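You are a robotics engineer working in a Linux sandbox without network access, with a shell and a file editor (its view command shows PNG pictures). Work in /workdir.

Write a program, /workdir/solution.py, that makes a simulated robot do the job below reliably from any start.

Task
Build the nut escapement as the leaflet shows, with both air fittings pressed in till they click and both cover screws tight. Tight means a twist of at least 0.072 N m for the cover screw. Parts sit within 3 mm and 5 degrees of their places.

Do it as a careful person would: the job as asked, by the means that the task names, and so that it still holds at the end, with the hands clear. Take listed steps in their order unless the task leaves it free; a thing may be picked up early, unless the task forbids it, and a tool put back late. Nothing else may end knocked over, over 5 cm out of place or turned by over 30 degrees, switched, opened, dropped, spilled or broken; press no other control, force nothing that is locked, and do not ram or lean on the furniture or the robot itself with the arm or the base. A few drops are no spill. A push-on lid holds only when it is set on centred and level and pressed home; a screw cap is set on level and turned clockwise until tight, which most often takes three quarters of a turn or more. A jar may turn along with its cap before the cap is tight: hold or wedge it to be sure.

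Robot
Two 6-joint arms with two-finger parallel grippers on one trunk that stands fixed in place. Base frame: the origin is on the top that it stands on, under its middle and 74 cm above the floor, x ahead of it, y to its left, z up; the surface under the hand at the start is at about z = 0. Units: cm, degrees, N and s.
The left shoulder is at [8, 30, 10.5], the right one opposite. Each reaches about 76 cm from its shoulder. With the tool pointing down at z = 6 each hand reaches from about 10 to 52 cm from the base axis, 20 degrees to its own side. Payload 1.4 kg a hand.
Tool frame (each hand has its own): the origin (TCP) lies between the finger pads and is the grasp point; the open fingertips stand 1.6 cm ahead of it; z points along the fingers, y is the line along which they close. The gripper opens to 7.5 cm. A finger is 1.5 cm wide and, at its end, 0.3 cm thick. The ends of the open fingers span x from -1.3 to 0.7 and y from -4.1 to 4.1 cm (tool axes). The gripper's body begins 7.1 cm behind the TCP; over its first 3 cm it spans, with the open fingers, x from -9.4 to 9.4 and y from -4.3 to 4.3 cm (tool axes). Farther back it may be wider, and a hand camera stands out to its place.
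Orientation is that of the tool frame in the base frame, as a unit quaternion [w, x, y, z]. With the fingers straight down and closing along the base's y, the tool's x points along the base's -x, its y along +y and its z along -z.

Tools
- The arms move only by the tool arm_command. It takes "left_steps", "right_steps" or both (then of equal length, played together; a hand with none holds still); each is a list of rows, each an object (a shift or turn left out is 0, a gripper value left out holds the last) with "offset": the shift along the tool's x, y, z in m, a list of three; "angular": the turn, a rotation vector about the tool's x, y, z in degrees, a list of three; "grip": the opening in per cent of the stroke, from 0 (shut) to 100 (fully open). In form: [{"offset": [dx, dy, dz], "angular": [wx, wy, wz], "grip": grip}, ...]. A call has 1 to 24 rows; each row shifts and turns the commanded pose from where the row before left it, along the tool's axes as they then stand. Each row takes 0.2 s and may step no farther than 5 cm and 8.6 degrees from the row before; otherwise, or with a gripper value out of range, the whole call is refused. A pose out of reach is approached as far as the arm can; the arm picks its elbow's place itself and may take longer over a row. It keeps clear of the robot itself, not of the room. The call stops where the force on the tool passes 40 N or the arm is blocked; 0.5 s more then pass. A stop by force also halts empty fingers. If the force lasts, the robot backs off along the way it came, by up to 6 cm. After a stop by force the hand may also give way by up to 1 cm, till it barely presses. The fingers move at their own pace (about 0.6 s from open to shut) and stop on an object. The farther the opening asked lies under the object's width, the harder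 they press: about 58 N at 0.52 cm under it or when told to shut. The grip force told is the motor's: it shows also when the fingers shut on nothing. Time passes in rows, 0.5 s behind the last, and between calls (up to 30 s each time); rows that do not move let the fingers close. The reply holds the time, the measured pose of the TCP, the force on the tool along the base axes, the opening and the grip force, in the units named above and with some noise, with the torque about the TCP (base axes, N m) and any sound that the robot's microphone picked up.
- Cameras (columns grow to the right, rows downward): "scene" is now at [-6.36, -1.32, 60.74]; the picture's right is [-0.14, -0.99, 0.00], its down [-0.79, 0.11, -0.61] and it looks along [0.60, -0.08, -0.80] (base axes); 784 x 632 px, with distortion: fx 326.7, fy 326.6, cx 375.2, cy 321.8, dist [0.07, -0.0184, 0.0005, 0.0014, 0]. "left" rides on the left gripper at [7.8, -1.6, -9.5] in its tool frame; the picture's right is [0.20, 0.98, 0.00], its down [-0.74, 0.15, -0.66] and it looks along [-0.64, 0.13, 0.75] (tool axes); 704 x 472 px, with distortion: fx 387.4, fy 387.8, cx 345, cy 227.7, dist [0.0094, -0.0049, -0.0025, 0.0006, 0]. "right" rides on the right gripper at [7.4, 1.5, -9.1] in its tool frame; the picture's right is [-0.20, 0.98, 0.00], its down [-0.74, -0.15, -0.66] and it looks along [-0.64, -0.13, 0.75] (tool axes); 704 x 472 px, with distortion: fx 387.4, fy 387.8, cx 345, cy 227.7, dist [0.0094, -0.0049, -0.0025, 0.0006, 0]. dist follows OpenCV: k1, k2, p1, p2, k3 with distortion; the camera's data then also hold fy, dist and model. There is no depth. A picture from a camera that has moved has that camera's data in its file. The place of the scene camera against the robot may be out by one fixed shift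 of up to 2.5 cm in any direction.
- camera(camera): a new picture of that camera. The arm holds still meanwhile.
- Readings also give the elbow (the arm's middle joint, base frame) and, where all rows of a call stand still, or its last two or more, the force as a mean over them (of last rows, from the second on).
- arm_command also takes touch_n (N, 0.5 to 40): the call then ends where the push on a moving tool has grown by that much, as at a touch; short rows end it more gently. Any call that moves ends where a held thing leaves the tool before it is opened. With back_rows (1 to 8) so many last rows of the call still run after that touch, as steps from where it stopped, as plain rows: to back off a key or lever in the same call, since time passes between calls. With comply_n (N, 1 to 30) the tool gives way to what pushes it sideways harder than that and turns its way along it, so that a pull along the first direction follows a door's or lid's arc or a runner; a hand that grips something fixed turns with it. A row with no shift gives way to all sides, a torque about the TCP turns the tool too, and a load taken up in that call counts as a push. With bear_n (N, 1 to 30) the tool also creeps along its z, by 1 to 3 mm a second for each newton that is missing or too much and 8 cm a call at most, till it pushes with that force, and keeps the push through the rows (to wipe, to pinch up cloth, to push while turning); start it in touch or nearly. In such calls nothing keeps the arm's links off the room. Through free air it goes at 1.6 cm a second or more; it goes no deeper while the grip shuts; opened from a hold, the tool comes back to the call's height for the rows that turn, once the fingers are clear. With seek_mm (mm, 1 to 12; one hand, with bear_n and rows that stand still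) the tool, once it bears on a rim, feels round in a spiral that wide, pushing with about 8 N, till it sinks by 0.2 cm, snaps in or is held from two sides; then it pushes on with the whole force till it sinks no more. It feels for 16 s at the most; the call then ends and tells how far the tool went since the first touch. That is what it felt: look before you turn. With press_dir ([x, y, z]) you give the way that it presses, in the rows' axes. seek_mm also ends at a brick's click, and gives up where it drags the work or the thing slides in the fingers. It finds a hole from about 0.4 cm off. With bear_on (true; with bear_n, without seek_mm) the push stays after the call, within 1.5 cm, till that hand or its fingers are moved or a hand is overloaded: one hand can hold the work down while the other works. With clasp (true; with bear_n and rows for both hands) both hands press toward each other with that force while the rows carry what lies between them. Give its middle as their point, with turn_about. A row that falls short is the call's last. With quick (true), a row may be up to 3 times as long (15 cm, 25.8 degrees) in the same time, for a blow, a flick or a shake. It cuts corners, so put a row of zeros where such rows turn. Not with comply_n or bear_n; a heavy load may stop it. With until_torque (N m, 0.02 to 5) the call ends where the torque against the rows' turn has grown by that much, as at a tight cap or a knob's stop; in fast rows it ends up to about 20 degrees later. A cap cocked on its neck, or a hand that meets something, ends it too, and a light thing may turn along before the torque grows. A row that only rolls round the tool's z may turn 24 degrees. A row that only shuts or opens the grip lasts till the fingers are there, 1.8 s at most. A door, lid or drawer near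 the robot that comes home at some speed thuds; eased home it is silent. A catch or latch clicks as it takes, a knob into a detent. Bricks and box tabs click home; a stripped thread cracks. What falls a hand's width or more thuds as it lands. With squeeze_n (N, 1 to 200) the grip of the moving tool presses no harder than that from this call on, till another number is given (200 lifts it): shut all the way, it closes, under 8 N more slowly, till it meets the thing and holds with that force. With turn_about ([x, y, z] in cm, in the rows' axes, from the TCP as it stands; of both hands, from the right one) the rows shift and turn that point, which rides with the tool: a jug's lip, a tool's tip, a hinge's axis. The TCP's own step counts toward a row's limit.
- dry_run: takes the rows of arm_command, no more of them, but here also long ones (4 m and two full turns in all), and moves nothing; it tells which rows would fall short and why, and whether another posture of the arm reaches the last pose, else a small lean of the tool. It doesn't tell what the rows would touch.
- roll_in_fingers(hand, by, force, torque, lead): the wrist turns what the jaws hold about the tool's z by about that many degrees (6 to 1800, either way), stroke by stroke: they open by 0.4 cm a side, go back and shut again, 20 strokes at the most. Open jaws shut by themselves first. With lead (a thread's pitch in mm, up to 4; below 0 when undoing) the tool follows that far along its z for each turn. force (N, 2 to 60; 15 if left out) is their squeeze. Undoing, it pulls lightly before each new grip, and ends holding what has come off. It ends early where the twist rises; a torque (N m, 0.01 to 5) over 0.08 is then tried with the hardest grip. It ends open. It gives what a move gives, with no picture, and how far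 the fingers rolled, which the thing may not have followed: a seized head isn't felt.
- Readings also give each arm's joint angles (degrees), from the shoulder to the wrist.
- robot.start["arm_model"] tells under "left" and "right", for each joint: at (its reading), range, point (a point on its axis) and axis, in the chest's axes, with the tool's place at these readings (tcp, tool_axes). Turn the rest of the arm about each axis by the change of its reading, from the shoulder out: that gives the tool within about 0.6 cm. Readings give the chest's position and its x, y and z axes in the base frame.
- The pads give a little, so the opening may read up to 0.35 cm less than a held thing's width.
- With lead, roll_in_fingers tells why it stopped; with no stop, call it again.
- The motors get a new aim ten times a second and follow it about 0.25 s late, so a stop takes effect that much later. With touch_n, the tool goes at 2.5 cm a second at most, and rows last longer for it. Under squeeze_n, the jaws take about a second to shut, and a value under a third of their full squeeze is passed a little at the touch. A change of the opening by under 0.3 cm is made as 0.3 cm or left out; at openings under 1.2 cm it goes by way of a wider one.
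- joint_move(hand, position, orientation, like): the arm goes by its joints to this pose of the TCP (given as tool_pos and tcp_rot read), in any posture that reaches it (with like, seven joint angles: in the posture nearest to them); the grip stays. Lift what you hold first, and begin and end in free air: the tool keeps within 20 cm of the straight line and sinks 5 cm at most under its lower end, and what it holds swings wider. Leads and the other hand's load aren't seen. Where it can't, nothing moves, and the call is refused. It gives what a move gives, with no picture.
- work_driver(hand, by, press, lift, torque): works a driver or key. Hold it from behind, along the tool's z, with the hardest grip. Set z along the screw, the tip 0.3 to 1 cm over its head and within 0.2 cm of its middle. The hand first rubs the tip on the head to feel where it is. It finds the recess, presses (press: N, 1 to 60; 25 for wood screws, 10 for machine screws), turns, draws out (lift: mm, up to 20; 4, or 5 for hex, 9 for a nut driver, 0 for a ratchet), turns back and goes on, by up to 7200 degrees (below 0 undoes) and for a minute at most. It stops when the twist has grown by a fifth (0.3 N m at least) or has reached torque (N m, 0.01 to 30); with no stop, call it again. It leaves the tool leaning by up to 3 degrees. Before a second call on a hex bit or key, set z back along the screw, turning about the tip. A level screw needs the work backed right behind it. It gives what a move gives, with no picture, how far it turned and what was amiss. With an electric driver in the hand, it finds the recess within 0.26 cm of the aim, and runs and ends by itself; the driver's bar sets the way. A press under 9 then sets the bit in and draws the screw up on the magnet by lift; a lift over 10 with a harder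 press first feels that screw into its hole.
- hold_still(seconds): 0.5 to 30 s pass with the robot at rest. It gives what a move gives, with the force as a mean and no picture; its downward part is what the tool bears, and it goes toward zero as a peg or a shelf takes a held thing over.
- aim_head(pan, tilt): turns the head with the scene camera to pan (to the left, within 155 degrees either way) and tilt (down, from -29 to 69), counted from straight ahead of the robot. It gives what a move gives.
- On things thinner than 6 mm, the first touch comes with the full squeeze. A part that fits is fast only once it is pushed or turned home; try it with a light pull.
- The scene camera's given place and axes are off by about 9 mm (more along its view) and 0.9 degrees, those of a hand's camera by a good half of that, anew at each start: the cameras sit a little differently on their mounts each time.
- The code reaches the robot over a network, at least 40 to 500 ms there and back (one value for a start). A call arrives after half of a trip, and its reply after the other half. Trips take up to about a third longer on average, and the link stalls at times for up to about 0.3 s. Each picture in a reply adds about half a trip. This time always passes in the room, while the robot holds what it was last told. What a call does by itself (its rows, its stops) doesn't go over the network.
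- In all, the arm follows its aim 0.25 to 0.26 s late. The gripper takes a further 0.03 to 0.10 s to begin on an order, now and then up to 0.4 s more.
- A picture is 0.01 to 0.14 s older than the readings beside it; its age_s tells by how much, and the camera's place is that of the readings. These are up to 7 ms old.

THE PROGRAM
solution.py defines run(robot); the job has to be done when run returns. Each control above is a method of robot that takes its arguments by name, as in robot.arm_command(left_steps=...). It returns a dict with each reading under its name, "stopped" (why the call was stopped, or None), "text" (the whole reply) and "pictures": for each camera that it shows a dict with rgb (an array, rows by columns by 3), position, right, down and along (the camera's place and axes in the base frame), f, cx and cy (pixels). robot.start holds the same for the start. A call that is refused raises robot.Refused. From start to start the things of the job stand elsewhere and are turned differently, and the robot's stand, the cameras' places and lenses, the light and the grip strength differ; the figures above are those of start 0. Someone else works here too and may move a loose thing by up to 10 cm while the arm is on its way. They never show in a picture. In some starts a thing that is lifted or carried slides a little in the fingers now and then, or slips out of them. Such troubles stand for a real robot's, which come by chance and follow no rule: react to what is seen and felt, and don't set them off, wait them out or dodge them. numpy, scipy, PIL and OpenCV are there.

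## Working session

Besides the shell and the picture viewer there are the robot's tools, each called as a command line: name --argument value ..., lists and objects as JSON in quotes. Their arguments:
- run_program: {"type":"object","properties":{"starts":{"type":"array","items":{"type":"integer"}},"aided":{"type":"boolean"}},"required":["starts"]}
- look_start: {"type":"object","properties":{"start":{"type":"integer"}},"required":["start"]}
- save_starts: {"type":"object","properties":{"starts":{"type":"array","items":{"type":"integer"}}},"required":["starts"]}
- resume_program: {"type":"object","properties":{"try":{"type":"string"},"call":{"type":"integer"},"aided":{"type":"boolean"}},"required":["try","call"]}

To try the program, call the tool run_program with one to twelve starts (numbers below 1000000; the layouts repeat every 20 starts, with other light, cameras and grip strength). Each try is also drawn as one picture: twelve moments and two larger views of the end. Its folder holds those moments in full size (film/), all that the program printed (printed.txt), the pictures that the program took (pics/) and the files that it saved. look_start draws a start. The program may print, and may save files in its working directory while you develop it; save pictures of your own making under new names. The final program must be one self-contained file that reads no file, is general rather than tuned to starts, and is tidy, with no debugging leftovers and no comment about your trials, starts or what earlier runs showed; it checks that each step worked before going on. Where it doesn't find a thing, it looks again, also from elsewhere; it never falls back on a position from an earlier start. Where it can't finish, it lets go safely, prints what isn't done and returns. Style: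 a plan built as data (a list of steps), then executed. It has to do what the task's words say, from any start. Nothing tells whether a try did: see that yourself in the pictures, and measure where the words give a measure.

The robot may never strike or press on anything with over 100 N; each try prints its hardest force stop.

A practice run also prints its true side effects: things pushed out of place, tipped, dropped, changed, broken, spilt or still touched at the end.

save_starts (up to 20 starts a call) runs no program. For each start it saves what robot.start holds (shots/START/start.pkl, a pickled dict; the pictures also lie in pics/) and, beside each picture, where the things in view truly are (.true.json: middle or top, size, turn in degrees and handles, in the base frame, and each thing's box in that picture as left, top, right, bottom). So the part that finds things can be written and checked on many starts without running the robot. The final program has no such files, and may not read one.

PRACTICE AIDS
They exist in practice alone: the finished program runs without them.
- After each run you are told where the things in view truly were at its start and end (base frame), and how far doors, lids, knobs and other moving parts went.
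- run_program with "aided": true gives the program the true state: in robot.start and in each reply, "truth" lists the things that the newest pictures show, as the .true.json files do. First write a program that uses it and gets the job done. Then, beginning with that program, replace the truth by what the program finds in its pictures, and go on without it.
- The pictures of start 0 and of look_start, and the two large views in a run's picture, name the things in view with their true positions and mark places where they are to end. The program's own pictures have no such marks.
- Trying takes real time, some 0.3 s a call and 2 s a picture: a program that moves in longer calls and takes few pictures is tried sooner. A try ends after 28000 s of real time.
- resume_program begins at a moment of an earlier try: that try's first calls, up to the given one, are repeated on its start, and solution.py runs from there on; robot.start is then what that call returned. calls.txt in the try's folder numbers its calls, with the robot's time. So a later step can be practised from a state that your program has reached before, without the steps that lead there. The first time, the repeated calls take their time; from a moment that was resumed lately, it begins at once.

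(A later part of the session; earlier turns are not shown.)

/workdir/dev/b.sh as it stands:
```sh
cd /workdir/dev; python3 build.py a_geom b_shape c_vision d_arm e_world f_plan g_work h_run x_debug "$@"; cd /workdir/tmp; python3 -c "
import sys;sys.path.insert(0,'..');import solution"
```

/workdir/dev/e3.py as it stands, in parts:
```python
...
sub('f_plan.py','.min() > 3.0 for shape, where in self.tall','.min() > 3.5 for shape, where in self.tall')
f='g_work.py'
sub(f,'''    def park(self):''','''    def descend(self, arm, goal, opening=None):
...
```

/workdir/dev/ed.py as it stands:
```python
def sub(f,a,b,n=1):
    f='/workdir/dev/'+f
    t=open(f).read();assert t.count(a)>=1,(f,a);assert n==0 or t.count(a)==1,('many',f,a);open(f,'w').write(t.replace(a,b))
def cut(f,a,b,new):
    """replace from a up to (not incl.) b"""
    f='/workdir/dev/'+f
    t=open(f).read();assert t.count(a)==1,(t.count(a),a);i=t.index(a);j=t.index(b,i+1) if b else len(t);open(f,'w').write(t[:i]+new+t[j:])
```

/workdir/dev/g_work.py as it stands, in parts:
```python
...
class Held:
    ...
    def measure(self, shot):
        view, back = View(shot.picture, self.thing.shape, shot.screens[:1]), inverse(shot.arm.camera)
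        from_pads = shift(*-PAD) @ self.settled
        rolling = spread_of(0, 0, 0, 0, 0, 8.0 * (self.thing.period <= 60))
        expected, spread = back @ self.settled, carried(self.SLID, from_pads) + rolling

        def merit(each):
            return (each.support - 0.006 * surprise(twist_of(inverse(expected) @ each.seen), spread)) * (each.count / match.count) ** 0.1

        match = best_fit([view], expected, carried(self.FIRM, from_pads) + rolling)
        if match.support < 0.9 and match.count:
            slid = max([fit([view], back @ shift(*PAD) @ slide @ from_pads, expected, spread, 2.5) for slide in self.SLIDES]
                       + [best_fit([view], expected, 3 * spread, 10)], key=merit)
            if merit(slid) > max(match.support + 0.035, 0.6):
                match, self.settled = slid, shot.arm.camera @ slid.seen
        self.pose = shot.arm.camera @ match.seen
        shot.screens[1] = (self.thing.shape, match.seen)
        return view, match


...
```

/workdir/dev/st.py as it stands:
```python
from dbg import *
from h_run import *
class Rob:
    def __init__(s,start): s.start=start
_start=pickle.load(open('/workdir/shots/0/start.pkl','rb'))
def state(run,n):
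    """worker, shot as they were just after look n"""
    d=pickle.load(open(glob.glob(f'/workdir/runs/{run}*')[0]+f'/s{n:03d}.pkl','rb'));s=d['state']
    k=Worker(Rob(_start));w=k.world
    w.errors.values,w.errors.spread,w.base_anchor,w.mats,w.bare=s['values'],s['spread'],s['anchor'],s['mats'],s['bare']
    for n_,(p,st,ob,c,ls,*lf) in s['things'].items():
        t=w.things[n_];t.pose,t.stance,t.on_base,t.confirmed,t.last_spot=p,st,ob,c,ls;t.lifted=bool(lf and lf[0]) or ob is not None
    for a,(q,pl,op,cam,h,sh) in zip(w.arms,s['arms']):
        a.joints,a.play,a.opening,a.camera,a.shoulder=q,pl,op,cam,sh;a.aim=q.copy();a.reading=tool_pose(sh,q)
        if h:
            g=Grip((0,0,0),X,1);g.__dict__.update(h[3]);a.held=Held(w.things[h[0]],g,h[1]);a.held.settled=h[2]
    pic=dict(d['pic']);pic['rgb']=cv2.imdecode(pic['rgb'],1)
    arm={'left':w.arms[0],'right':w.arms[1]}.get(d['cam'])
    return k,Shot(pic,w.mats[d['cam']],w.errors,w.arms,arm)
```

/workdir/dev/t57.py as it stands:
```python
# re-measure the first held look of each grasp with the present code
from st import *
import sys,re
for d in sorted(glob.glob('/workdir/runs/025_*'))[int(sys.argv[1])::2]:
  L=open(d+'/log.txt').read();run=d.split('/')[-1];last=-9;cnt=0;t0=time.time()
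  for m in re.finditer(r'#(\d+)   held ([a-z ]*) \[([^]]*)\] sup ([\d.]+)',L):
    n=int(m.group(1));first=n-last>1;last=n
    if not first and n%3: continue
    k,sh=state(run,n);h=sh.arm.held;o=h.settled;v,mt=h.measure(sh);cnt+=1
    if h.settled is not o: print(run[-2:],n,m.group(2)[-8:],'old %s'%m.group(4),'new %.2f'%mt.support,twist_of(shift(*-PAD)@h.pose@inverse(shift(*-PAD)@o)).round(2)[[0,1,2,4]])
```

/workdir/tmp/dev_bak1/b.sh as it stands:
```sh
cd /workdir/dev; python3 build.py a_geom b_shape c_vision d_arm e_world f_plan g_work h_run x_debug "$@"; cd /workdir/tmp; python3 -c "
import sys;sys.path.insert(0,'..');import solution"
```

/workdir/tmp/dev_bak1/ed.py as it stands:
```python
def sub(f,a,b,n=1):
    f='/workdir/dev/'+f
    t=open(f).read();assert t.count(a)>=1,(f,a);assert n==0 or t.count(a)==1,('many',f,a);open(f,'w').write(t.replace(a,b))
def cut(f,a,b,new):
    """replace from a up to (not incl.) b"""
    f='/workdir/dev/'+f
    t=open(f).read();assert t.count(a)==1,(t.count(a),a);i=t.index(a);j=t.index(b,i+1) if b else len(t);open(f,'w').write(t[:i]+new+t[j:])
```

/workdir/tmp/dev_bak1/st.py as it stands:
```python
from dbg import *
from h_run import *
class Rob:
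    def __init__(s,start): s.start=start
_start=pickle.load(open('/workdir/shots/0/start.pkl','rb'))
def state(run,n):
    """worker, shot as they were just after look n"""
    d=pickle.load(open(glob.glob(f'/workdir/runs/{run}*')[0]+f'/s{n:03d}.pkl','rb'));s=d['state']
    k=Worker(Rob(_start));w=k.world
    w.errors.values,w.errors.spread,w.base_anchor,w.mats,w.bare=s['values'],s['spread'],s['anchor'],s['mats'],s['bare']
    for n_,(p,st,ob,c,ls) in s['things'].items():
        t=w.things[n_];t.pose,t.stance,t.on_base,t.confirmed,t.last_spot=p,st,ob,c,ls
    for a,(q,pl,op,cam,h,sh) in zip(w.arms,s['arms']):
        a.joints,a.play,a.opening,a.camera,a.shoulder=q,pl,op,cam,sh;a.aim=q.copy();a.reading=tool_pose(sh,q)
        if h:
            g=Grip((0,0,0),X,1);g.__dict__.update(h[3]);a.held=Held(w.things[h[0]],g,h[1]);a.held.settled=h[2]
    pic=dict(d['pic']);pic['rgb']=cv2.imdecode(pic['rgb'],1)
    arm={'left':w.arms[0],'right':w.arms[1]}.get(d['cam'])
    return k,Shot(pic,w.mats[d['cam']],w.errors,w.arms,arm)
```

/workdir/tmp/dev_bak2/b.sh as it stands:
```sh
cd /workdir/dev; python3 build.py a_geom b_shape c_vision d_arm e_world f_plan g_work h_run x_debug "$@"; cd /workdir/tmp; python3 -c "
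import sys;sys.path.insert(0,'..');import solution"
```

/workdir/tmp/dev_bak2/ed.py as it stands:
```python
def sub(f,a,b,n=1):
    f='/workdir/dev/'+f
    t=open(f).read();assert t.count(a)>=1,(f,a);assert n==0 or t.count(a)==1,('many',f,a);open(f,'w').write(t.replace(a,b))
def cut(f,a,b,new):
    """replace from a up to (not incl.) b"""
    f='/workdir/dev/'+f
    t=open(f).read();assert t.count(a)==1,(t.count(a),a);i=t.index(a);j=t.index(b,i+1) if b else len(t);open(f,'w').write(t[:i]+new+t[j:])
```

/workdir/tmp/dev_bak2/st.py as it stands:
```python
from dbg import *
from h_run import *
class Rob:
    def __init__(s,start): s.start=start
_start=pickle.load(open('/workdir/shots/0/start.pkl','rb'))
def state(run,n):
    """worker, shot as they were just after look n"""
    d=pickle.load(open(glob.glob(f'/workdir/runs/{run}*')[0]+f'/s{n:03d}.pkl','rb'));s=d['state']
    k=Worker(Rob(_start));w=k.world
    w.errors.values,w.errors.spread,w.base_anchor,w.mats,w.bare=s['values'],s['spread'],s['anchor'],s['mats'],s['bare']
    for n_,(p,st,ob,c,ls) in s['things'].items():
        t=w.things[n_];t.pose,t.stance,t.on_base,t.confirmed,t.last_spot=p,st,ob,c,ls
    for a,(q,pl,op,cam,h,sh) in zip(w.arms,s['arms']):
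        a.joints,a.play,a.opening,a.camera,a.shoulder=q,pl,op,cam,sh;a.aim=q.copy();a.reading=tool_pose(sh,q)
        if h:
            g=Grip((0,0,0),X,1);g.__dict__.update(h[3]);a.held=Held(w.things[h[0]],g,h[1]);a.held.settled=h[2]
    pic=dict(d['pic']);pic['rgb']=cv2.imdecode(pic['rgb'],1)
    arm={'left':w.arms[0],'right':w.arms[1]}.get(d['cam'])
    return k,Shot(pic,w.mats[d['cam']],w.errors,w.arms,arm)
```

```bash
cd /workdir/dev; cat e_world.py
```

```text
from c_vision import *
from d_arm import *


# ---------------------------------------------------------------------------
# The things of the job
# ---------------------------------------------------------------------------

UPRIGHT, ON_REST = np.eye(4), shift(z=1.2)
ON_SIDE = [turn(axis, angle) for axis in (Y, X) for angle in (90, -90)]


def raised(poses, height):
    return shift(z=height) @ poses


def lying(shape, tipped):
    return shift(z=-apply(tipped, shape.corners)[:, 2].min()) @ tipped


def in_stance(shape, placed, stance):
    """The pose in that stance that is most like the given one."""
    middle = apply(placed, shape.middle)
    return flat(*middle[:2], yaw=yaw_of(placed @ inverse(stance))) @ shift(*-apply(stance, shape.middle)[:2]) @ stance


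def within(point, reach):
    return lambda spot, margin: norm((spot - point)[:2]) < reach + margin


class Thing:
    """'period' is the turn about its own z that changes nothing. 'stances' are its usual ways to lie, 'tips' rare ones."""

    def __init__(self, name, shape, period, stances=(UPRIGHT,), tips=(), stands=True, weight=0.0):
        self.name, self.shape, self.period, self.weight = name, shape, period, weight
        self.stances, self.odd_stances = stances, [lying(shape, tip) for tip in tips]
        self.stable = [UPRIGHT] * stands + [stance for stance in (*stances, *self.odd_stances) if tilt_of(stance) > 80]
        self.pose, self.stance, self.last_spot, self.on_base = None, None, None, None
        self.confirmed, self.lifted = False, False

    @property
    def fitted(self):
        return self.on_base is not None

    @property
    def middle(self):
        return apply(self.pose, self.shape.middle)

    @property
    def spot(self):
        """Where it is or was last known to be, if anywhere."""
        return self.last_spot if self.pose is None else self.middle

    @property
    def top(self):
        return apply(self.pose, self.shape.corners)[:, 2].max()

    def guess(self):
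        """The pose, set exactly into the stance that it has; a round thing that lies anyhow is rolled like its stance."""
        if self.stance is None and self.period <= 60 and tilt_of(self.pose) > 45:
            return max((self.pose @ turn(Z, angle) for angle in range(0, 360, self.period)), key=lambda rolled: rolled[2, 1])
        return self.pose if self.stance is None else in_stance(self.shape, self.pose, self.stance)

    def nearest_turn(self, other):
        """Of the poses that are as good as its own, the one most like the other."""
        turns = [self.pose @ turn(Z, angle) for angle in range(0, 360, self.period if self.period > 60 else 1)]
        return max(turns, key=lambda turned: np.trace(turned[:3, :3].T @ other[:3, :3]))

    def sink(self, base, depth):
        self.on_base = shift(z=-depth) @ self.on_base
        self.pose = base.pose @ self.on_base

    def forget(self):
        self.last_spot, self.pose, self.on_base, self.confirmed = self.spot, None, None, False


def make_things():
    """Large and boldly coloured things come first, so that they can't be taken for the small ones."""
    rail, fitting, screw = strip_shape(1.5, 0.97, [0], "grey"), fitting_shape(), screw_shape()
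    on_flat, leaning = [lying(fitting, turn(X, 88))], [turn(Y, angle) for angle in (-11, 11, -22, 22)]
    things = [Thing("base", base_shape(), 360),
              Thing("leaflet", leaflet_shape(), 360),
              Thing("guide", guide_shape(), 180, tips=ON_SIDE[:1]),
              Thing("driver", driver_shape(), 360),
              Thing("plate", strip_shape(4.8, 0.77, span(1.65), "brass"), 180, (ON_REST, UPRIGHT), leaning[:1], weight=3.9),
              Thing("stand", stand_shape(), 360),
              Thing("first rail", rail, 180, (ON_REST, UPRIGHT), ON_SIDE[2:3] + leaning[:1], weight=1.0),
              Thing("second rail", rail, 180, (ON_REST, UPRIGHT), ON_SIDE[2:3] + leaning[:1], weight=1.0),
              Thing("cover", cover_shape(), 360, (UPRIGHT, ON_REST), leaning + [turn(X, 15), turn(X, -15)]),
              Thing("plate rest", rest_shape(15.0), 180),
              Thing("cover rest", rest_shape(6.0), 180),
              Thing("holder", holder_shape(), 180),
              Thing("shuttle", shuttle_shape(), 360, tips=ON_SIDE[:2]),
              Thing("cylinder", cylinder_shape(), 360, tips=ON_SIDE[:2]),
              Thing("sensor", sensor_shape(), 60, tips=[turn(X, 92)]),
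              Thing("first fitting", fitting, 60, on_flat, stands=False),
              Thing("second fitting", fitting, 60, on_flat, stands=False),
              Thing("first screw", screw, 10, [], [turn(X, 87)], stands=False),
              Thing("second screw", screw, 10, [], [turn(X, 87)], stands=False)]
    return {thing.name: thing for thing in things}


def arm_shape(arm, with_hand):
    """The mount and the links of an arm in the base frame, on the large side."""
    x, y, z = arm.shoulder
    joints = [frame[:3, 3] for frame in link_frames(arm.shoulder, arm.links())]
    shape = Shape().box((x - 4.5, x + 4.5), (y - 11, y + 11), (0, 0.5), "dark").rod((x, y, 0), (x, y, z + 5), 6.0, "dark")
    for a, b, radius in zip(joints[1:3 + with_hand], joints[2:5], (5.0, 5.5, 4.5)):
        for start, end in itertools.pairwise(np.linspace(a - 3 * unit(b - a), b + 4 * unit(b - a), 4)):
            shape.rod(start, end, radius, "dark")
    return shape.add(hand_shape(round(arm.opening, 1)), arm.true_pose()) if with_hand else shape


# ---------------------------------------------------------------------------
# Keeping track of where the things are
# ---------------------------------------------------------------------------

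GRIPPER_BODY_ROW = 385
NEAR = 11.0
LEVEL = spread_of(0.6, 0.6, 0.05, 0.35, 0.35, 6.0)
LOOSE = spread_of(0.6, 0.6, 0.6, 6.0, 6.0, 6.0)
ANYHOW = spread_of(0.8, 0.8, 0.8, 13.0, 13.0, 8.0)
FIXED = spread_of(0.03, 0.03, 0.03, 0.1, 0.1, 0.08)
LEVELS = (0.5, 1.2, 1.8, 2.6, 3.5, 4.4)
TABLE = np.stack(np.meshgrid(np.arange(-2.0, 66.0), np.arange(-75.0, 76.0), [0.0], indexing="ij"), axis=-1)[:, :, 0]


class Shot:
    """A picture from an arm's camera or, with no arm, from the scene camera."""

    def __init__(self, data, mat, errors, arms, arm=None):
        self.picture, self.errors, self.arm, self.stated = Picture(data, mat), errors, arm, stated_pose(data)
        self.screens = []
        if arm:
            self.links, self.picture.blind[GRIPPER_BODY_ROW:] = arm.links(), 1
            self.screens.append((jaws_shape(round(arm.opening, 2)), inverse(arm.camera)))
            if arm.held:
                self.screens.append((arm.held.thing.shape, inverse(arm.camera) @ arm.held.pose))
        for other in arms:
            self.picture.blind |= self.picture.silhouette(arm_shape(other, other is not arm), inverse(self.camera()), 2)
        self.blind = np.max([self.picture.blind] + [self.picture.silhouette(*screen, 2) for screen in self.screens], axis=0)
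        self.slopes = errors.slopes(self.camera)

    def camera(self, values=None):
        values = self.errors.values if values is None else values
        if self.arm:
            return self.arm.true_pose(self.links, values) @ self.arm.camera
        return self.stated @ from_twist(values[ERRORS["scene"]])


class Sighting:
    """The fit of a shape that should lie at the guess, give or take the freedom and the errors."""

    def __init__(self, shot, view, guess, freedom, tries=1, start=None, stance=None, is_base=False):
        self.shot, self.view, self.stance, back = shot, view, stance, inverse(shot.camera())
        self.expected = back @ guess
        self.slopes = -carrier(self.expected) @ shot.slopes
        if is_base:
            self.slopes[:, ERRORS["base"]] = np.eye(6)[:, [0, 1, 5]]
        self.prior = self.slopes @ shot.errors.spread @ self.slopes.T + freedom
        if start is None:
            self.match = best_fit([view], self.expected, self.prior, tries)
        else:
            self.match = fit([view], back @ start, self.expected, self.prior, 0.5 * view.scale(back @ start))
        self.change = twist_of(inverse(self.expected) @ self.match.seen)
        self.inner, self.outer, self.palest = view.colouring(self.match.seen)
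        self.near = view.scale(self.match.seen) > NEAR
        self.score = 0.55 * self.match.support + 0.33 * self.inner + 0.12 * self.outer
        self.merit = self.score * (0.75 + 0.25 * self.match.in_sight)
        coloured = self.inner > 0.4 and (not shot.arm or self.palest > (0.2 if self.near else 0.1))
        self.good = self.score > 0.68 and self.match.in_sight > 0.3 and coloured
        self.clear = self.good and self.score > 0.76 and self.match.support > (0.83 if view.shape.radius > 3 else 0.7)

    @property
    def pose(self):
        return self.shot.camera() @ self.match.seen

    def teach(self):
        self.shot.errors.update(self.slopes, self.prior, self.change, self.match.spread)


def planar(freedom, placed):
    """A spread that is told along the table's axes, in the axes of a thing placed so."""
    return carried(freedom, pose(matrix=placed[:3, :3]))


class World:
    def __init__(self, robot):
        self.robot, self.errors, self.things = robot, Errors(), make_things()
        self.arms = [Arm(robot, side, self.errors) for side in ("left", "right")]
        self.base, self.leaflet, self.base_anchor = self.things["base"], self.things["leaflet"], None
        self.holder, self.screws = self.things["holder"], [self.things["first screw"], self.things["second screw"]]
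        self.mats = {name: mat_tone(data["rgb"]) for name, data in robot.start["pictures"].items()}
        self.bare = np.zeros(TABLE.shape[:2], bool)

    def known(self, *without):
        return [thing for thing in self.things.values() if thing.pose is not None and thing not in without]

    def view(self, shot, thing, placed):
        back = inverse(shot.camera())
        eye, middle = shot.camera()[:3, 3], apply(placed, thing.shape.middle)
        screens = [(other.shape, back @ other.pose) for other in self.known(thing)
                   if norm(np.cross(other.middle - eye, unit(middle - eye))) < other.shape.radius + thing.shape.radius]
        return View(shot.picture, thing.shape, shot.screens + screens)

    def taken(self, shot, *without):
        back = inverse(shot.camera())
        layers = [shot.picture.silhouette(thing.shape, back @ thing.pose, 1) for thing in self.known(*without)]
        return np.max(layers + [shot.blind], axis=0)

    def map_table(self, shot):
        """Notes where the picture shows the bare mat."""
        points = apply(inverse(shot.camera()), TABLE.reshape(-1, 3))
        pixels = shot.picture.project(points)
        shown = shot.picture.shows(pixels) & (shot.picture.at(shot.blind, pixels) == 0) & (points[:, 2] > 0.3 * np.linalg.norm(points, axis=1))
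        bare = shot.picture.at(shot.picture.colours[COLOUR_INDEX["mat"]], pixels) > 0.3
        shown &= bare | (shot.picture.at(self.taken(shot), pixels) == 0)
        self.bare = np.where(shown, bare, self.bare.ravel()).reshape(self.bare.shape)

    def on_table(self, spot, margin):
        ys = TABLE[0, self.bare.sum(axis=0) > 10, 1]
        return 3 - margin < spot[0] < 68 + margin and ys.min() + 3 - margin < spot[1] < ys.max() - 3 + margin

    def gaps(self, thing, placed):
        """How far each point of a thing placed so is from the table and the other things."""
        points = apply(placed, thing.shape.skin[0])
        others = [other for other in self.known(thing) if norm(other.middle - points[0]) < other.shape.radius + 2 * thing.shape.radius]
        return np.min([points[:, 2] + 0.3] + [other.shape.gap(apply(inverse(other.pose), points)) for other in others], axis=0)

    def clashes(self, thing, sighting):
        """Whether the sighting puts the thing partly inside another."""
        placed = sighting.pose if sighting.stance is None else in_stance(thing.shape, sighting.pose, sighting.stance)
        return (self.gaps(thing, placed) < -0.25).mean() > 0.1

    def believable(self, thing, sighting):
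        bare_shank = thing not in self.screws or sighting.near and sighting.match.in_sight > 0.7 and sighting.match.support > 0.78
        return sighting.good and bare_shank and not self.clashes(thing, sighting) and sighting.view.borrowed(sighting.match.seen) < 0.45

    def sight(self, shot, thing, guess, stance):
        """Fits a thing in the stance guessed or, where that is clearly better, lying anyhow."""
        view = self.view(shot, thing, guess)
        best = Sighting(shot, view, guess, LOOSE if stance is None else planar(LEVEL, guess), start=guess, stance=stance)
        if shot.arm and thing.shape.radius > 3 and best.score > 0.5:
            unfit = stance is None or self.clashes(thing, best)
            loose = Sighting(shot, view, best.pose, LOOSE, 4) if unfit or best.score < 0.88 else best
            best = loose if unfit or loose.merit > best.merit + 0.03 else best
        if best.stance is None:
            height = apply(best.pose, thing.shape.middle)[2]
            stance = min((*thing.stances, *thing.stable), key=lambda each: abs(apply(each, thing.shape.middle)[2] - height)
                         + norm(each[2, :3] - best.pose[2, :3]) * (thing.period > 60))
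            guess = in_stance(thing.shape, best.pose, stance)
            level = Sighting(shot, view, guess, planar(LEVEL, guess), start=guess, stance=stance)
            if level.merit > best.merit - 0.03 and surprise(level.change, level.prior) < 30 and not self.clashes(thing, level):
                return level
        return best

    def search(self, shot, thing, allowed, stances):
        """The best sighting of a thing in one of the stances on the allowed part of the table, if there is a good one."""
        search, options = Search(shot.picture, shot.camera(), self.taken(shot, thing), shot.blind), [(0.0, None)]
        for rank, stance in enumerate(stances):
            period = thing.period if tilt_of(stance) < 1 else 360
            for guess in search.candidates(thing.shape, stance, period, allowed, 4):
                sighting = self.sight(shot, thing, guess, None if 3 < tilt_of(stance) < 80 else stance)
                options.append((self.believable(thing, sighting) * (sighting.merit - 0.02 * (rank > 0)), sighting))
        return max(options, key=lambda option: option[0])[1]

    def search_on_top(self, shot, thing, allowed):
        """The best sighting of a thing that has fallen onto others and lies anyhow, if there is a clear one."""
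        unlike = [other for other in self.known() if other.shape is not thing.shape]
        search, rough = Search(shot.picture, shot.camera(), self.taken(shot, thing, *unlike), shot.blind), []
        self.locate_base(shot, False)
        for level, stance in itertools.product(LEVELS, thing.stable):
            props = [within(other.middle, other.shape.radius + thing.shape.radius / 2) for other in self.known(thing, self.leaflet)
                     if other.top > level - 0.3 and within(thing.spot, 12.0)(other.middle, other.shape.radius)]

            def propped(spot, margin):
                return allowed(spot, margin) and any(prop(spot, margin) for prop in props)

            for guess in search.candidates(thing.shape, raised(stance, level), thing.period if stance is UPRIGHT else 360, propped, 2):
                rough.append(Sighting(shot, self.view(shot, thing, guess), guess, LOOSE, start=guess))
        for _ in range(2):
            rough = sorted(rough, key=lambda each: -each.merit - 0.1 * self.believable(thing, each))[:3]
            rough += [Sighting(shot, each.view, each.pose, ANYHOW, 10) for each in rough if not each.clear]
        return max((each for each in rough if each.near and each.clear and self.believable(thing, each)
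                    and self.gaps(thing, each.pose).min() < 1.0), key=lambda each: each.merit, default=None)

    def seek(self, shot, thing, allowed, wanted, best=None):
        """Searches for a thing as it usually lies and, if it is wanted, in rarer and rarer ways till it shows clearly."""
        searches = [(0.02, self.search, thing.stances), (0.06, self.search, thing.odd_stances), (0.04, self.search_on_top)]
        if thing in self.screws and self.in_holder(shot, thing):
            return
        for lead, search, *stances in searches[:1 + wanted * (1 + bool(shot.arm and thing.lifted))]:
            other = None if best and best.clear else search(shot, thing, allowed, *stances)
            if other and not (best and best.merit + lead > other.merit):
                best = other
        if best:
            self.accept(thing, best)
        else:
            thing.forget()

    def accept(self, thing, sighting):
        if sighting.shot.arm and sighting.stance is not None and sighting.score > 0.85 and thing.shape.radius > 3:
            sighting.teach()
        moved = thing.pose is None or norm((thing.pose - sighting.pose)[:3, 3]) > 0.7
        thing.pose, thing.stance, thing.confirmed = sighting.pose, sighting.stance, sighting.near
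        if thing.stance is None and thing.period <= 60 and tilt_of(thing.pose) > 60:
            self.bring_to_rest(thing, sighting.shot)
        if thing is self.holder and moved:
            for screw, hole in zip(self.screws, self.holes()):
                screw.pose = screw.pose if screw.lifted else hole

    def bring_to_rest(self, thing, shot):
        """A picture hardly tells how far off a small thing is; it lies where it first touches something."""
        ray = unit(thing.middle - shot.camera()[:3, 3])
        for placed in (shift(*ray * distance) @ thing.pose for distance in np.arange(-1.0, 1.2, 0.05)):
            if self.gaps(thing, placed).min() < 0.02 or apply(placed, thing.shape.corners)[:, 2].min() < 0:
                thing.pose = placed
                break

    def holes(self):
        return [self.holder.pose @ shift(x, 0, 0.45) for x in span(2.2)]

    def in_holder(self, shot, screw):
        """Whether the picture shows the screw standing in the holder."""
        if self.holder.pose is not None and self.in_sight(shot, self.holder):
            self.check(shot, self.holder, False)
        if self.holder.pose is not None and shot.arm:
            for hole in sorted(self.holes(), key=lambda each: 0 if screw.spot is None else norm(each[:3, 3] - screw.spot)):
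                stands, placed = self.shows(shot, screw, hole)
                if stands:
                    screw.pose, screw.stance, screw.confirmed = placed, None, False
                    return True
        return False

    def check(self, shot, thing, wanted=True):
        """Looks whether a thing is still about where it was, and forgets it if not."""
        if thing.fitted:
            return self.locate_base(shot) and self.locate_fitted(shot, thing)
        sighting = self.sight(shot, thing, thing.guess(), thing.stance) if thing.confirmed else None
        self.seek(shot, thing, within(thing.middle, 3.0), wanted, sighting if sighting and self.believable(thing, sighting) else None)

    def in_sight(self, shot, thing):
        seen = inverse(shot.camera()) @ thing.pose
        view = self.view(shot, thing, thing.pose)
        return view.scale(seen) > NEAR and view.edges(seen)[4] > 0.45

    def missing(self):
        held = [arm.held.thing for arm in self.arms if arm.held]
        return [thing for thing in self.things.values() if thing.pose is None and thing not in held]

    def find(self, shot, things, wanted=None):
        """Searches the whole picture, but for the spot where a closer look has already missed the thing."""
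        for thing in things:
            missed = within(thing.last_spot, 2.0) if thing.last_spot is not None and not shot.arm else lambda *_: False
            if thing is wanted or thing not in self.screws:
                self.seek(shot, thing, lambda spot, margin: self.on_table(spot, margin) and not missed(spot, -margin), thing is wanted)

    def review(self, shot, wanted=None):
        """Brings what is known of the loose things up to date with a hand camera's picture."""
        for thing in self.known(self.base, self.leaflet):
            if thing is wanted or not (thing.fitted or thing in self.screws) and self.in_sight(shot, thing):
                self.check(shot, thing, thing is wanted)
        self.find(shot, self.missing(), wanted)
        self.map_table(shot)

    def blank_spots(self):
        """Points to look at: those with the most table about them that is neither bare nor known come first."""
        blank = ~self.bare
        for thing in self.known():
            blank &= np.linalg.norm(TABLE - thing.middle, axis=2) > thing.shape.radius + 1
        spots = [np.array([x, self.base.middle[1] + y, 0.0]) for x in (16, 32, 47) for y in (-36, -18, 0, 18, 36)]
        return sorted(spots, key=lambda spot: -(blank & (np.abs(TABLE - spot).max(axis=2) < 9)).sum())

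    # -- The base and what is on it -------------------------------------------

    def anchor_base(self, sighting):
        self.base_anchor = flat(*sighting.pose[:2, 3], yaw=yaw_of(sighting.pose))
        self.errors.values[ERRORS["base"]] = 0.0
        self.errors.loosen("base", (4.0, 4.0, 5.0))
        self.take_base(self.sight_base(sighting.shot, sighting.pose))

    def base_guess(self):
        x, y, yaw = self.errors.values[ERRORS["base"]]
        return self.base_anchor @ flat(x, y, yaw=yaw)

    def sight_base(self, shot, start=None):
        guess = self.base_guess()
        return Sighting(shot, self.view(shot, self.base, guess), guess, FIXED, 1, start, is_base=True)

    def take_base(self, sighting):
        sighting.teach()
        self.base.pose = sighting.pose if sighting.shot.arm else self.base_guess()
        for thing in self.known():
            thing.pose = self.base.pose @ thing.on_base if thing.fitted else thing.pose

    def locate_base(self, shot, aimed_at=True):
        sighting = self.sight_base(shot)
        if aimed_at and (sighting.match.support < 0.72 or norm(sighting.change[:3]) > 0.8):
            search = Search(shot.picture, shot.camera(), shot.blind, shot.blind)
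            starts = search.candidates(self.base.shape, UPRIGHT, 360, within(self.base.middle, 9.0), 4)
            sighting = max([sighting] + [self.sight_base(shot, start) for start in starts], key=lambda each: each.merit)
        found = sighting.match.support > 0.55 if aimed_at else sighting.match.support > 0.75 and sighting.match.in_sight > 0.4
        if found:
            self.take_base(sighting)
        return found

    def locate_fitted(self, shot, thing):
        """Measures where within its play a fitted thing lies."""
        view = self.view(shot, thing, thing.pose)
        match = best_fit([view], inverse(shot.camera()) @ thing.pose, spread_of(0.04, 0.04, 0.02, 0.1, 0.1, 0.5))
        if match.support > 0.6:
            self.fix(thing, shot.camera() @ match.seen)

    def fix(self, thing, placed):
        thing.pose, thing.on_base = placed, inverse(self.base.pose) @ placed

    def shows(self, shot, thing, seat):
        """Whether the picture shows the thing in that seat, and else where near it; None if it isn't there."""
        view, back = self.view(shot, thing, seat), inverse(shot.camera())
        snug, loose = (best_fit([view], back @ seat, spread, tries) for spread, tries in
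                       ((spread_of(0.05, 0.05, 0.03, 0.3, 0.3, 0.6 if thing.period > 60 else 20), 3),
                        (spread_of(0.2, 0.2, 0.6, 4.0, 4.0, 4.0 if thing.period > 60 else 20), 8)))
        if snug.support > max(loose.support - 0.1, 0.55) and norm(twist_of(inverse(back @ seat) @ snug.seen)[:3]) < 0.22:
            return True, shot.camera() @ snug.seen
        return False, shot.camera() @ loose.seen if loose.support > 0.7 and view.colouring(loose.seen)[0] > 0.5 else None

    def sits(self, shot, thing, seats):
        """Whether the picture shows the thing in one of the seats; if so it counts as fitted."""
        seat = seats[0] if thing.pose is None else max(seats, key=lambda each: np.trace(each[:3, :3].T @ thing.pose[:3, :3]))
        fits, placed = self.shows(shot, thing, seat)
        thing.forget()
        thing.pose, thing.stance, thing.confirmed = placed, None, placed is not None
        if fits:
            self.fix(thing, placed)
        return fits
```

```bash
cd /workdir/dev; cat f_plan.py
```

```text
from e_world import *


# ---------------------------------------------------------------------------
# Room for the hand: ways through the air, viewpoints and grasps
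# ---------------------------------------------------------------------------

FINGERTIP = 1.47
PAD = np.array([0.12, 0.0, FINGERTIP - 0.55])
TIP_CORNERS = np.array([(0.72, 0.0, FINGERTIP), (-0.46, 0.0, FINGERTIP)])
TIP_ROOM = 0.1
PICK_GAP, RELEASE_GAP, TURNING_GAP = 1.0, 0.6, 1.8
PARKED = np.array([52.0, -20.0, 118.0, 60.0, 0.0, 0.0])
SHOULDER = Shape().rod((0, 0, 0), (0, 0, 17), 4.6, "dark").box(span(4.8), span(11.3), (0, 0.8), "dark")
MAST = Shape().rod((-4, 0, 0), (-4, 0, 4), 6.0, "dark").rod((-4, 0, 0), (-5, 0, 60), 3.0, "dark")


@functools.lru_cache(maxsize=None)
def hand_points(opening):
    """Points of the hand, and the room that each of them needs."""
    points = np.vstack([np.vstack([block.corners, block.skin(0.25 - 0.11 * block.corners[:, 2].mean())[0]])
                        for block in hand_shape(opening).blocks])
    return points, 0.08 + 0.065 * (FINGERTIP - points[:, 2])


class Room:
    """What stands in the way of one arm."""

    def __init__(self, world, arm):
        self.arm = arm
        self.tall = [(MAST, np.eye(4))] + [(SHOULDER, shift(*other.shoulder[:2])) for other in world.arms]
        self.things = world.known()
        self.tall += [(thing.shape, thing.pose) for thing in self.things if thing is world.leaflet]
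        self.height = 1.3 + max([5.1] + [thing.top for thing in self.things if thing is not world.leaflet])
        self.height += 0.15 * arm.held.thing.shape.radius if arm.held else 0.0

    def ease(self, tool, opening, moved=None, moved_to=None):
        """How many times the room it needs the hand has, at the fingertips and farther up."""
        local, needs = hand_points(round(opening, 1))
        points = apply(tool, local)
        gaps = points[:, 2].copy()
        for shape, placed in self.tall + [(thing.shape, moved_to if thing is moved else thing.pose) for thing in self.things]:
            near = np.linalg.norm(points - apply(placed, shape.middle), axis=1) < shape.radius + 3
            if near.any():
                gaps[near] = np.minimum(gaps[near], shape.gap(apply(inverse(placed), points[near])))
        return (gaps / needs).min(), (gaps / needs)[needs > 0.4].min()

    def outline(self):
        """The corners of the hand and of what it holds."""
        corners = hand_shape(round(self.arm.opening, 1)).corners
        held = self.arm.held
        return np.vstack([corners, apply(held.pose, held.thing.shape.corners)]) if held else corners

    def airy(self, tool, points):
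        return all(shape.gap(apply(inverse(where) @ tool, points)).min() > 3.5 for shape, where in self.tall)

    def hover(self, tool):
        """Link angles that hold the tool over all things, as like that pose as the arm and the room allow."""
        corners, points = self.outline(), np.vstack([self.outline(), hand_points(STROKE)[0][::5]])
        outward = unit((tool[:3, 3] - self.arm.shoulder) * (1, 1, 0))
        for back in (0, 2, -2, 4, -4, 7, -7, 10, 15, 20):
            tools = np.array([pose(tool[:3, 3] - back * outward, rotation(np.cross(outward, Z) * lean) @ tool[:3, :3])
                              for lean in range(0, 60, 3)])
            tools[:, 2, 3] += np.maximum(self.height - (tools[:, 2, :3] @ corners.T).min(axis=1) - tools[:, 2, 3], 0)
            links = self.arm.links_for(tools)
            links[:, 5] = np.clip(links[:, 5], JOINT_LOW[5] + 2, JOINT_HIGH[5] - 2)
            for index in np.flatnonzero(joint_margin(links) > 1.5)[:1]:
                if self.airy(tools[index], points):
                    return links[index]
        return PARKED * (self.arm.outward, 1, 1, 1, 1, 1)

    def way(self, start, goal):
        """Link angles on a way over all things from one hovering pose to another."""
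        count = 1 + int(np.abs(goal - start)[:5].max() / 10)
        return [self.hover(self.arm.true_pose(links)) for links in np.linspace(start, goal, count + 1)[1:-1]] + [goal]

    def viewpoint(self, point, distance, roll=0.0, slant=0.0):
        """Link angles from which the camera has the point in view beside the fingers, and how poor that view is."""
        arm, options = self.arm, []
        azimuth = math.degrees(math.atan2(*(point - arm.shoulder)[1::-1]))
        for lean, spin, farther in itertools.product((-20, -10, 0, 10, 20, 30), (0, 35, -35, 70, -70), (0.8, 1, 1.25, 1.6, 2)):
            facing = turn(Z, azimuth) @ turn(Y, 180 - lean) @ turn(Z, wrap(roll + spin))
            sight = (facing @ arm.camera)[:3, :3] @ unit((0, -0.17, 1))
            tool = shift(*(point - farther * distance * sight - (facing @ arm.camera)[:3, 3])) @ facing
            links = arm.links_for(tool)
            if joint_margin(links) > 2 and links[2] < 135 and apply(tool, self.outline())[:, 2].min() > self.height:
                options.append((abs(angle_between(sight, -Z) - slant) / 30 + abs(spin) / 70 + 3 * abs(math.log(farther)), len(options), tool))
        for cost, _, tool in sorted(options):
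            if self.airy(tool, hand_points(STROKE)[0]):
                return arm.links_for(tool), cost
        return None, math.inf


class Grip:
    """Where the pads meet a thing, the direction in which they close, the width between them and how the thing
    moves as they do, all in its own frame."""

    def __init__(self, point, axis, width, cost=0.0, settling=UPRIGHT, floor=0.0):
        self.point, self.axis, self.width = np.array(point, float), np.array(axis, float), width
        self.cost, self.settling, self.floor = cost, settling, floor


def round_grips(height, width, cost=0.0):
    return [Grip((0, 0, height), rotation(Z * angle) @ X, width, cost) for angle in range(0, 180, 15)]


def strip_grips(height, width):
    return [Grip((x, 0, height), Y, width, 0.25 * x * x) for x in (0, 2, -2, 4, -4)]


ONTO_EDGE = shift(z=2.4) @ turn(X, 2) @ shift(z=-2.4) @ turn(Z, 30)
GRIPS = {"plate": strip_grips(0.4, 4.8),
         "rail": strip_grips(0.5, 1.5) + [Grip((x, 0, 0.485), Z, 0.97, 2.0) for x in span(2.0)],
         "cover": strip_grips(0.4, 4.8) + [Grip((2.6, 0, 1.3), axis, 1.88, 4.0, floor=0.77) for axis in (X, Y)],
         "guide": [Grip((0, y, 0.9), X, 2.0, abs(y)) for y in (0, 2, -2)] + [Grip((0, 0, 0.9), Y, 6.0, 1.0)],
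         "shuttle": [Grip((0, 0.36, 2.5), X, 2.4), Grip((0, 0.36, 2.75), X, 2.4, 1.0), Grip((0, -2.75, 2.5), X, 2.4, 3.0),
                     Grip((0, 2.3, 0.5), X, 2.4, 3.0), Grip((0, -1.1, 1.9), Y, 4.4, 1.5)],
         "cylinder": [Grip((0, y, 1.7), X, 3.0, 1.5 * abs(y + 0.2)) for y in (-0.2, 1.2, -1.4)]
         + [Grip((x, 0, 1.6), Y, 4.4, 3.0) for x in span(1.4)],
         "sensor": round_grips(4.0, 1.36) + round_grips(2.8, 1.2, 2.5),
         "screw": round_grips(3.65, 0.88),
         "fitting": [Grip((0, 0, height), X, 1.28, 3 * abs(height - 1.6), ONTO_EDGE) for height in (1.6, 1.3, 1.9)]
         + [Grip((aside, 0, 1.35), Z, 2.7, 1.0 + abs(aside)) for aside in (0, 0.35, -0.35)]}
TIPS, LEANS = (0, 10, -10, 20, -20, 30, -30, 40, -40, 50, -50), (0, 12, -12, 24, -24)


class Grasp:
    """One arm's hold on a thing: 'tool' is the pose of the tool in the thing's frame, and 'holding' the same once the
    thing has settled in the fingers. It is 'square' if the pads lie flat."""

    def __init__(self, arm, grip, tool, cost=0.0, square=True):
        self.arm, self.grip, self.tool, self.cost, self.square = arm, grip, tool, cost, square
        self.holding = inverse(grip.settling) @ tool


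def grasps_of(thing, arms, placed, grips=None):
    """The grasps on a thing that lies so: its grips, each with the tool tipped and leaning by various angles."""
    up = placed[2, :3] if tilt_of(placed) > 45 else Z
    floor = (thing.shape.corners @ up).min()
    for grip, way, tip, lean in itertools.product(grips or GRIPS[thing.name.split()[-1]], (1, -1), TIPS, LEANS):
        if abs(grip.axis @ up) > 0.52 or lean and (abs(grip.axis @ up) > 0.2 or grip.width * abs(lean) > 60):
            continue
        down = unit(grip.axis * (grip.axis @ up) - up)
        axes = np.array([np.cross(way * grip.axis, down), way * grip.axis, down]).T @ rotation(X * lean) @ rotation(Y * tip)
        tool = pose(grip.point - axes @ PAD, axes)
        for normal, level in ((up, floor), (Z, grip.floor)):
            lowest = (apply(tool, TIP_CORNERS) @ normal).min() - (grip.width + PICK_GAP) / 2 * abs(axes[:, 1] @ normal)
            tool[:3, 3] += normal * max(level + TIP_ROOM - lowest, 0.0) * (normal is up or tilt_of(placed) < 45)
        slid = max(apply(inverse(tool), grip.point)[2] - FINGERTIP + 0.1, 0.0)
        if slid < 0.25:
            for arm in arms:
                yield Grasp(arm, grip, tool, grip.cost + (tip / 28) ** 2 + abs(lean) / 3 + 10 * slid, lean == 0)


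def clears_table(grasp, placed):
    points, needs = hand_points(round(min(grasp.grip.width + PICK_GAP, STROKE), 1))
    return (apply(placed @ grasp.tool, points)[:, 2] > 0.9 * needs).all()


def toppling(shape, placed):
    """A stance just over the table from which a thing that now lies on its side falls upright."""
    up = placed[2, :3]
    angle = math.degrees(math.atan2((shape.corners @ unit(up * (1, 1, 0))).max(), shape.middle[2])) - 15.0
    return raised(lying(shape, turn(unit(np.cross(up, Z)), angle)), 0.5)


def circling(point, yaws):
    """Tool poses that point straight down, with the middle of the fingertips at that point."""
    return np.array([flat(*point, yaw) @ turn(Y, 180) @ shift(-PAD[0], 0, -FINGERTIP) for yaw in yaws])


class Planner:
    """Chooses grasps and spots. 'failed' lists the arms and link angles at which something went wrong, and 'barred'
    those at which the robot would meet itself. 'reluctance' grows each time that the thing in hand is put down."""

    def __init__(self, world):
        self.world, self.failed, self.barred, self.reluctance = world, [], [], 0.0

    def rooms(self):
        return {arm: Room(self.world, arm) for arm in self.world.arms}

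    def strain(self, arm, tools, rise=2.5):
        """What the joint limits and earlier failures cost at these tool poses and when lifting from them."""
        links = arm.links_for(tools)
        margin = np.minimum(joint_margin(links), joint_margin(arm.links_for(raised(tools, rise))) + 2.0)
        costs = 8.0 / np.maximum(margin, 1.0) + 10.0 * np.maximum(3.5 - margin, 0) + np.maximum(links[..., 2] - 128, 0) / 8
        costs = costs + sum(4.0 * (np.abs(links - other).max(axis=-1) < 14) for each, other in self.failed if each is arm)
        for other in (other for each, other in self.barred if each is arm):
            margin = margin * (np.abs(links - other).max(axis=-1) > 5)
        return np.where((margin > 1.0) & (tools[..., 2, 2] < -0.5), costs, math.inf)

    def within_reach(self, thing, placed, grips=None):
        """The grasps on a thing placed so and their costs, the cheapest first."""
        options = []
        for arm in self.world.arms:
            grasps = list(grasps_of(thing, [arm], placed, grips))
            costs = self.strain(arm, placed @ np.array([grasp.tool for grasp in grasps]).reshape(-1, 4, 4))
            options += [(grasp.cost + cost, grasp) for cost, grasp in zip(costs, grasps) if cost < math.inf]
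        return sorted(options, key=lambda option: option[0])

    def crowding(self, room, thing, grasp, placed, gap, settled=False):
        tool = placed @ (grasp.holding if settled else grasp.tool)
        tips, body = room.ease(tool, min(grasp.grip.width + gap, STROKE), thing, placed)
        return 2.0 / body + 30.0 * max(1.0 - tips, 0.0) if tips > 0.6 else math.inf

    def pick_crowding(self, room, thing, grasp, placed):
        roomy = self.crowding(room, thing, grasp, placed, PICK_GAP)
        return roomy if roomy < 2.0 else min(roomy, 2.0 + self.crowding(room, thing, grasp, placed, RELEASE_GAP))

    def seat_cost(self, room, thing, grasp, seats, rise):
        """The cost of the best of the seats for that grasp, and its index."""
        tools = seats @ grasp.holding
        sight = (tools @ grasp.arm.camera)[:, 2, 2]
        costs = self.strain(grasp.arm, tools, rise) + 6.0 * np.maximum(sight + 0.6, 0)
        options = [(costs[index] + self.crowding(room, thing, grasp, seats[index], RELEASE_GAP, True), index)
                   for index in np.argsort(costs)[:8] if costs[index] < math.inf]
        return min(options, key=lambda option: option[0], default=(math.inf, 0))

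    def next_move(self, thing, seats, rise):
        """A grasp and where it takes the thing: to one of the seats, or else to a spot on the table that leads there."""
        rooms, placed = self.rooms(), thing.guess()
        starts, best = [], (math.inf, None, None)
        for cost, grasp in self.within_reach(thing, placed):
            if cost > best[0] or len(starts) > 150:
                break
            cost += self.pick_crowding(rooms[grasp.arm], thing, grasp, placed)
            starts += [(cost, grasp)] * bool(cost < math.inf)
            if grasp.square and cost < best[0]:
                more, index = self.seat_cost(rooms[grasp.arm], thing, grasp, seats, rise)
                best = min(best, (cost + more, grasp, seats[index]), key=lambda move: move[0])
        if best[0] > 7.0 + self.reluctance:
            staged = self.staging(thing, placed, sorted(starts, key=lambda start: start[0]), seats, rise)
            if staged[0] + self.reluctance < best[0]:
                return staged[1], staged[2], False
        return best[1], best[2], True

    def better_hold(self, arm, seats, rise):
        """A spot on the table for the held thing, if its hold no longer suits its seats and a new one would."""
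        held, grasp = arm.held, arm.held.grasp(arm)
        cost = self.seat_cost(Room(self.world, arm), held.thing, grasp, seats, rise)[0] - self.reluctance
        if cost < 8.0:
            return None
        staged = self.staging(held.thing, arm.true_pose() @ inverse(grasp.tool), [(0.0, grasp)], seats, rise)
        return staged[2] if staged[0] < cost + 4.0 else None

    def from_above(self, thing, grips, spent):
        """The grasp on a standing thing that can press hardest on it; it closes another way than the spent ones."""
        rooms, placed, options = self.rooms(), thing.pose, []
        for cost, grasp in self.within_reach(thing, placed, grips):
            if grasp.cost < 0.6:
                arm, links = grasp.arm, grasp.arm.links_for(placed @ grasp.tool)
                levers = joint_effects(arm.shoulder, links, apply(tool_pose(arm.shoulder, links), PAD))[2]
                cost += 3 * norm(levers / STIFFNESS) + sum(4 * (axis @ placed[:3, :3] @ grasp.grip.axis) ** 2 for axis in spent)
                options.append((cost, len(options), grasp))
        return next((grasp for _, _, grasp in sorted(options)
                     if self.crowding(rooms[grasp.arm], thing, grasp, placed, PICK_GAP) < math.inf), None)

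    def stroke(self, thing, point):
        """The arm and the tool's yaws for the longest clockwise stroke about a screw whose head is to end at that point."""
        yaws = np.arange(360, -200, -8)
        tools, options = circling(point + 0.5 * Z, yaws), []
        for arm in self.world.arms:
            room, links = Room(self.world, arm), arm.links_for(tools)
            margins = np.minimum(joint_margin(links), joint_margin(arm.links_for(raised(tools, 2.5))) + 3)
            margins *= [margin > 5 and room.ease(tool, TURNING_GAP)[0] > 1 for margin, tool in zip(margins, tools)]
            options += [(count + margins[first:first + count].min() / 5, arm, yaws[first:first + count])
                        for first in range(45) for count in (25, 19, 13, 7) if margins[first:first + count].min() > 5]
        return max(options, default=(0, None, None), key=lambda option: option[0])[1:]

    def staging(self, thing, placed, starts, seats, rise):
        """The cost, first grasp and spot for taking a thing to its seat by way of the table, as it lies or stood up."""
        rooms, best = self.rooms(), (math.inf, None, None)
        space = cv2.distanceTransform(np.pad(self.world.bare, 1).astype(np.uint8), cv2.DIST_L2, 5)[1:-1:2, 1:-1:2]
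        free = (space > thing.shape.radius + 2) & (TABLE[::2, ::2, 0] > 15)
        spots, space = TABLE[::2, ::2][free], space[free]
        alike = int(np.argmax([stance[2, :3] @ placed[2, :3] for stance in thing.stable]))
        ways = [(thing.stable[index],) * 2 for index in {0, alike}]
        ways += [(toppling(thing.shape, placed), UPRIGHT)] if alike and thing.period > 60 else []
        spot_poses = np.array([[flat(*spot, yaw) for yaw in range(0, 360, 20)] for spot in spots])
        for way in ways if len(spots) else []:
            release, rest = (shift(*(-apply(stance, thing.shape.middle) * (1, 1, 0))) @ stance for stance in way)
            usable = [(cost, grasp) for cost, grasp in starts if (release @ grasp.tool)[2, 2] < -0.6 and clears_table(grasp, release)][:10]
            ends = [(grasp.cost + self.seat_cost(rooms[grasp.arm], thing, grasp, seats, rise)[0], grasp)
                    for grasp in grasps_of(thing, self.world.arms, rest)
                    if usable and grasp.square and grasp.cost < 5 and clears_table(grasp, rest)]
            ends = sorted((end for end in ends if end[0] < math.inf), key=lambda end: end[0])[:8]
            if not ends:
                continue
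            stages = [(usable, spot_poses @ release), (ends, spot_poses @ rest)]
            first, second = tables = [np.array([cost + self.strain(grasp.arm, poses @ grasp.tool) for cost, grasp in options])
                                      for options, poses in stages]
            costs = (5.0 / (space - thing.shape.radius) + np.linalg.norm(spots - placed[:3, 3], axis=1) / 40)[:, None]
            costs = costs + first.min(axis=0) + sum(np.roll(second.min(axis=0), off, axis=1) for off in (-1, 0, 1)) / 3
            for index in zip(*np.unravel_index(np.argsort(costs, axis=None)[:300], costs.shape)):
                if costs[index] + 1.0 < best[0]:
                    chosen = [(options[table[:, index[0], index[1]].argmin()][1], poses[index]) for (options, poses), table in zip(stages, tables)]
                    crowding = sum(self.crowding(rooms[grasp.arm], thing, grasp, where, PICK_GAP) for grasp, where in chosen)
                    best = min(best, (costs[index] + crowding, *chosen[0]), key=lambda move: move[0])
        return best
```

```bash
cd /workdir/dev; python3 - <<'E'
from ed import *
sub('g_work.py','''            if merit(slid) > max(match.support + 0.035, 0.6):''','''            lead = 0.035 if self.thing.period < 60 else 0.04 + 5 / match.count
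            if merit(slid) > max(match.support + lead, 0.6):''')
E
(python3 t57.py 0 > ../tmp/t57_0.txt 2>&1 &); timeout 560 python3 t57.py 1 > ../tmp/t57_1.txt 2>&1; sleep 5; cat ../tmp/t57_0.txt ../tmp/t57_1.txt | cut -c1-120
```

```text
42 56  fitting old 0.82 new 0.83 [ 0.41  0.08 -0.09  1.23]
51 15 plate old 0.93 new 0.93 [-0.18  0.01  0.44 -0.18]
```

```bash
cd /workdir/dev; sleep 20; pgrep -f t57.py; ls ../runs | grep 025; cat ../tmp/t57_0.txt ../tmp/t57_1.txt | cut -c1-120
```

```text
025_start40
025_start42
025_start44
025_start47
025_start50
025_start51
025_start52
025_start53
025_start55
025_start56
025_start57
025_start59
52 78 st screw old 0.77 new 0.86 [ 0.24 -0.    0.07 -0.47]
52 81 st screw old 0.78 new 0.85 [ 0.31  0.   -0.04 -0.6 ]
52 84 st screw old 0.87 new 0.89 [ 0.3  -0.01 -0.01 -0.69]
52 104 nd screw old 0.87 new 0.90 [-0.02 -0.04  0.04  8.58]
52 105 nd screw old 0.88 new 0.90 [-0.03 -0.04  0.07  8.87]
52 108 nd screw old 0.87 new 0.90 [-0.04 -0.03  0.07  9.06]
52 111 nd screw old 0.87 new 0.92 [-0.04 -0.03  0.07  9.07]
52 114 nd screw old 0.86 new 0.90 [-0.05 -0.03  0.08  9.18]
52 117 nd screw old 0.84 new 0.87 [ 0.06 -0.01 -0.05 13.26]
52 123 nd screw old 0.84 new 0.87 [-0.14 -0.05  0.23 10.1 ]
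52 126 nd screw old 0.86 new 0.88 [0.3  0.01 0.14 2.74]
52 129 nd screw old 0.88 new 0.93 [ 0.13 -0.   -0.21  8.73]
52 132 nd screw old 0.88 new 0.93 [ 0.13 -0.   -0.22  8.91]
52 135 nd screw old 0.87 new 0.93 [ 0.13 -0.01 -0.2   9.1 ]
52 138 nd screw old 0.87 new 0.92 [-0.12 -0.04  0.2  10.41]
52 141 nd screw old 0.88 new 0.92 [-0.13 -0.04  0.21 10.94]
52 144 nd screw old 0.90 new 0.91 [-0.13 -0.04  0.21 11.05]
57 50 cylinder old 0.93 new 0.93 [ 0.08 -0.04  0.45 -2.12]
42 56  fitting old 0.82 new 0.83 [ 0.41  0.08 -0.09  1.23]
51 15 plate old 0.93 new 0.93 [-0.18  0.01  0.44 -0.18]
```

```bash
cd /workdir/dev; sh b.sh; (timeout 500 python3 fake.py 0 0 3 16 2>&1 | tail -5 | cut -c1-200) & (timeout 500 python3 fake.py 0.01 5 11 2>&1 | tail -12 | cut -c1-200); wait
```

```text
The escapement is built.
5 t 1064 calls 535 cpu 14
Setback: the guide slipped out of the fingers.
Setback: the first screw slipped out of the fingers.
The escapement is built.
11 t 1211 calls 582 cpu 14
0 t 1061 calls 523 cpu 13
The escapement is built.
3 t 1091 calls 543 cpu 15
The escapement is built.
16 t 1124 calls 551 cpu 16
```

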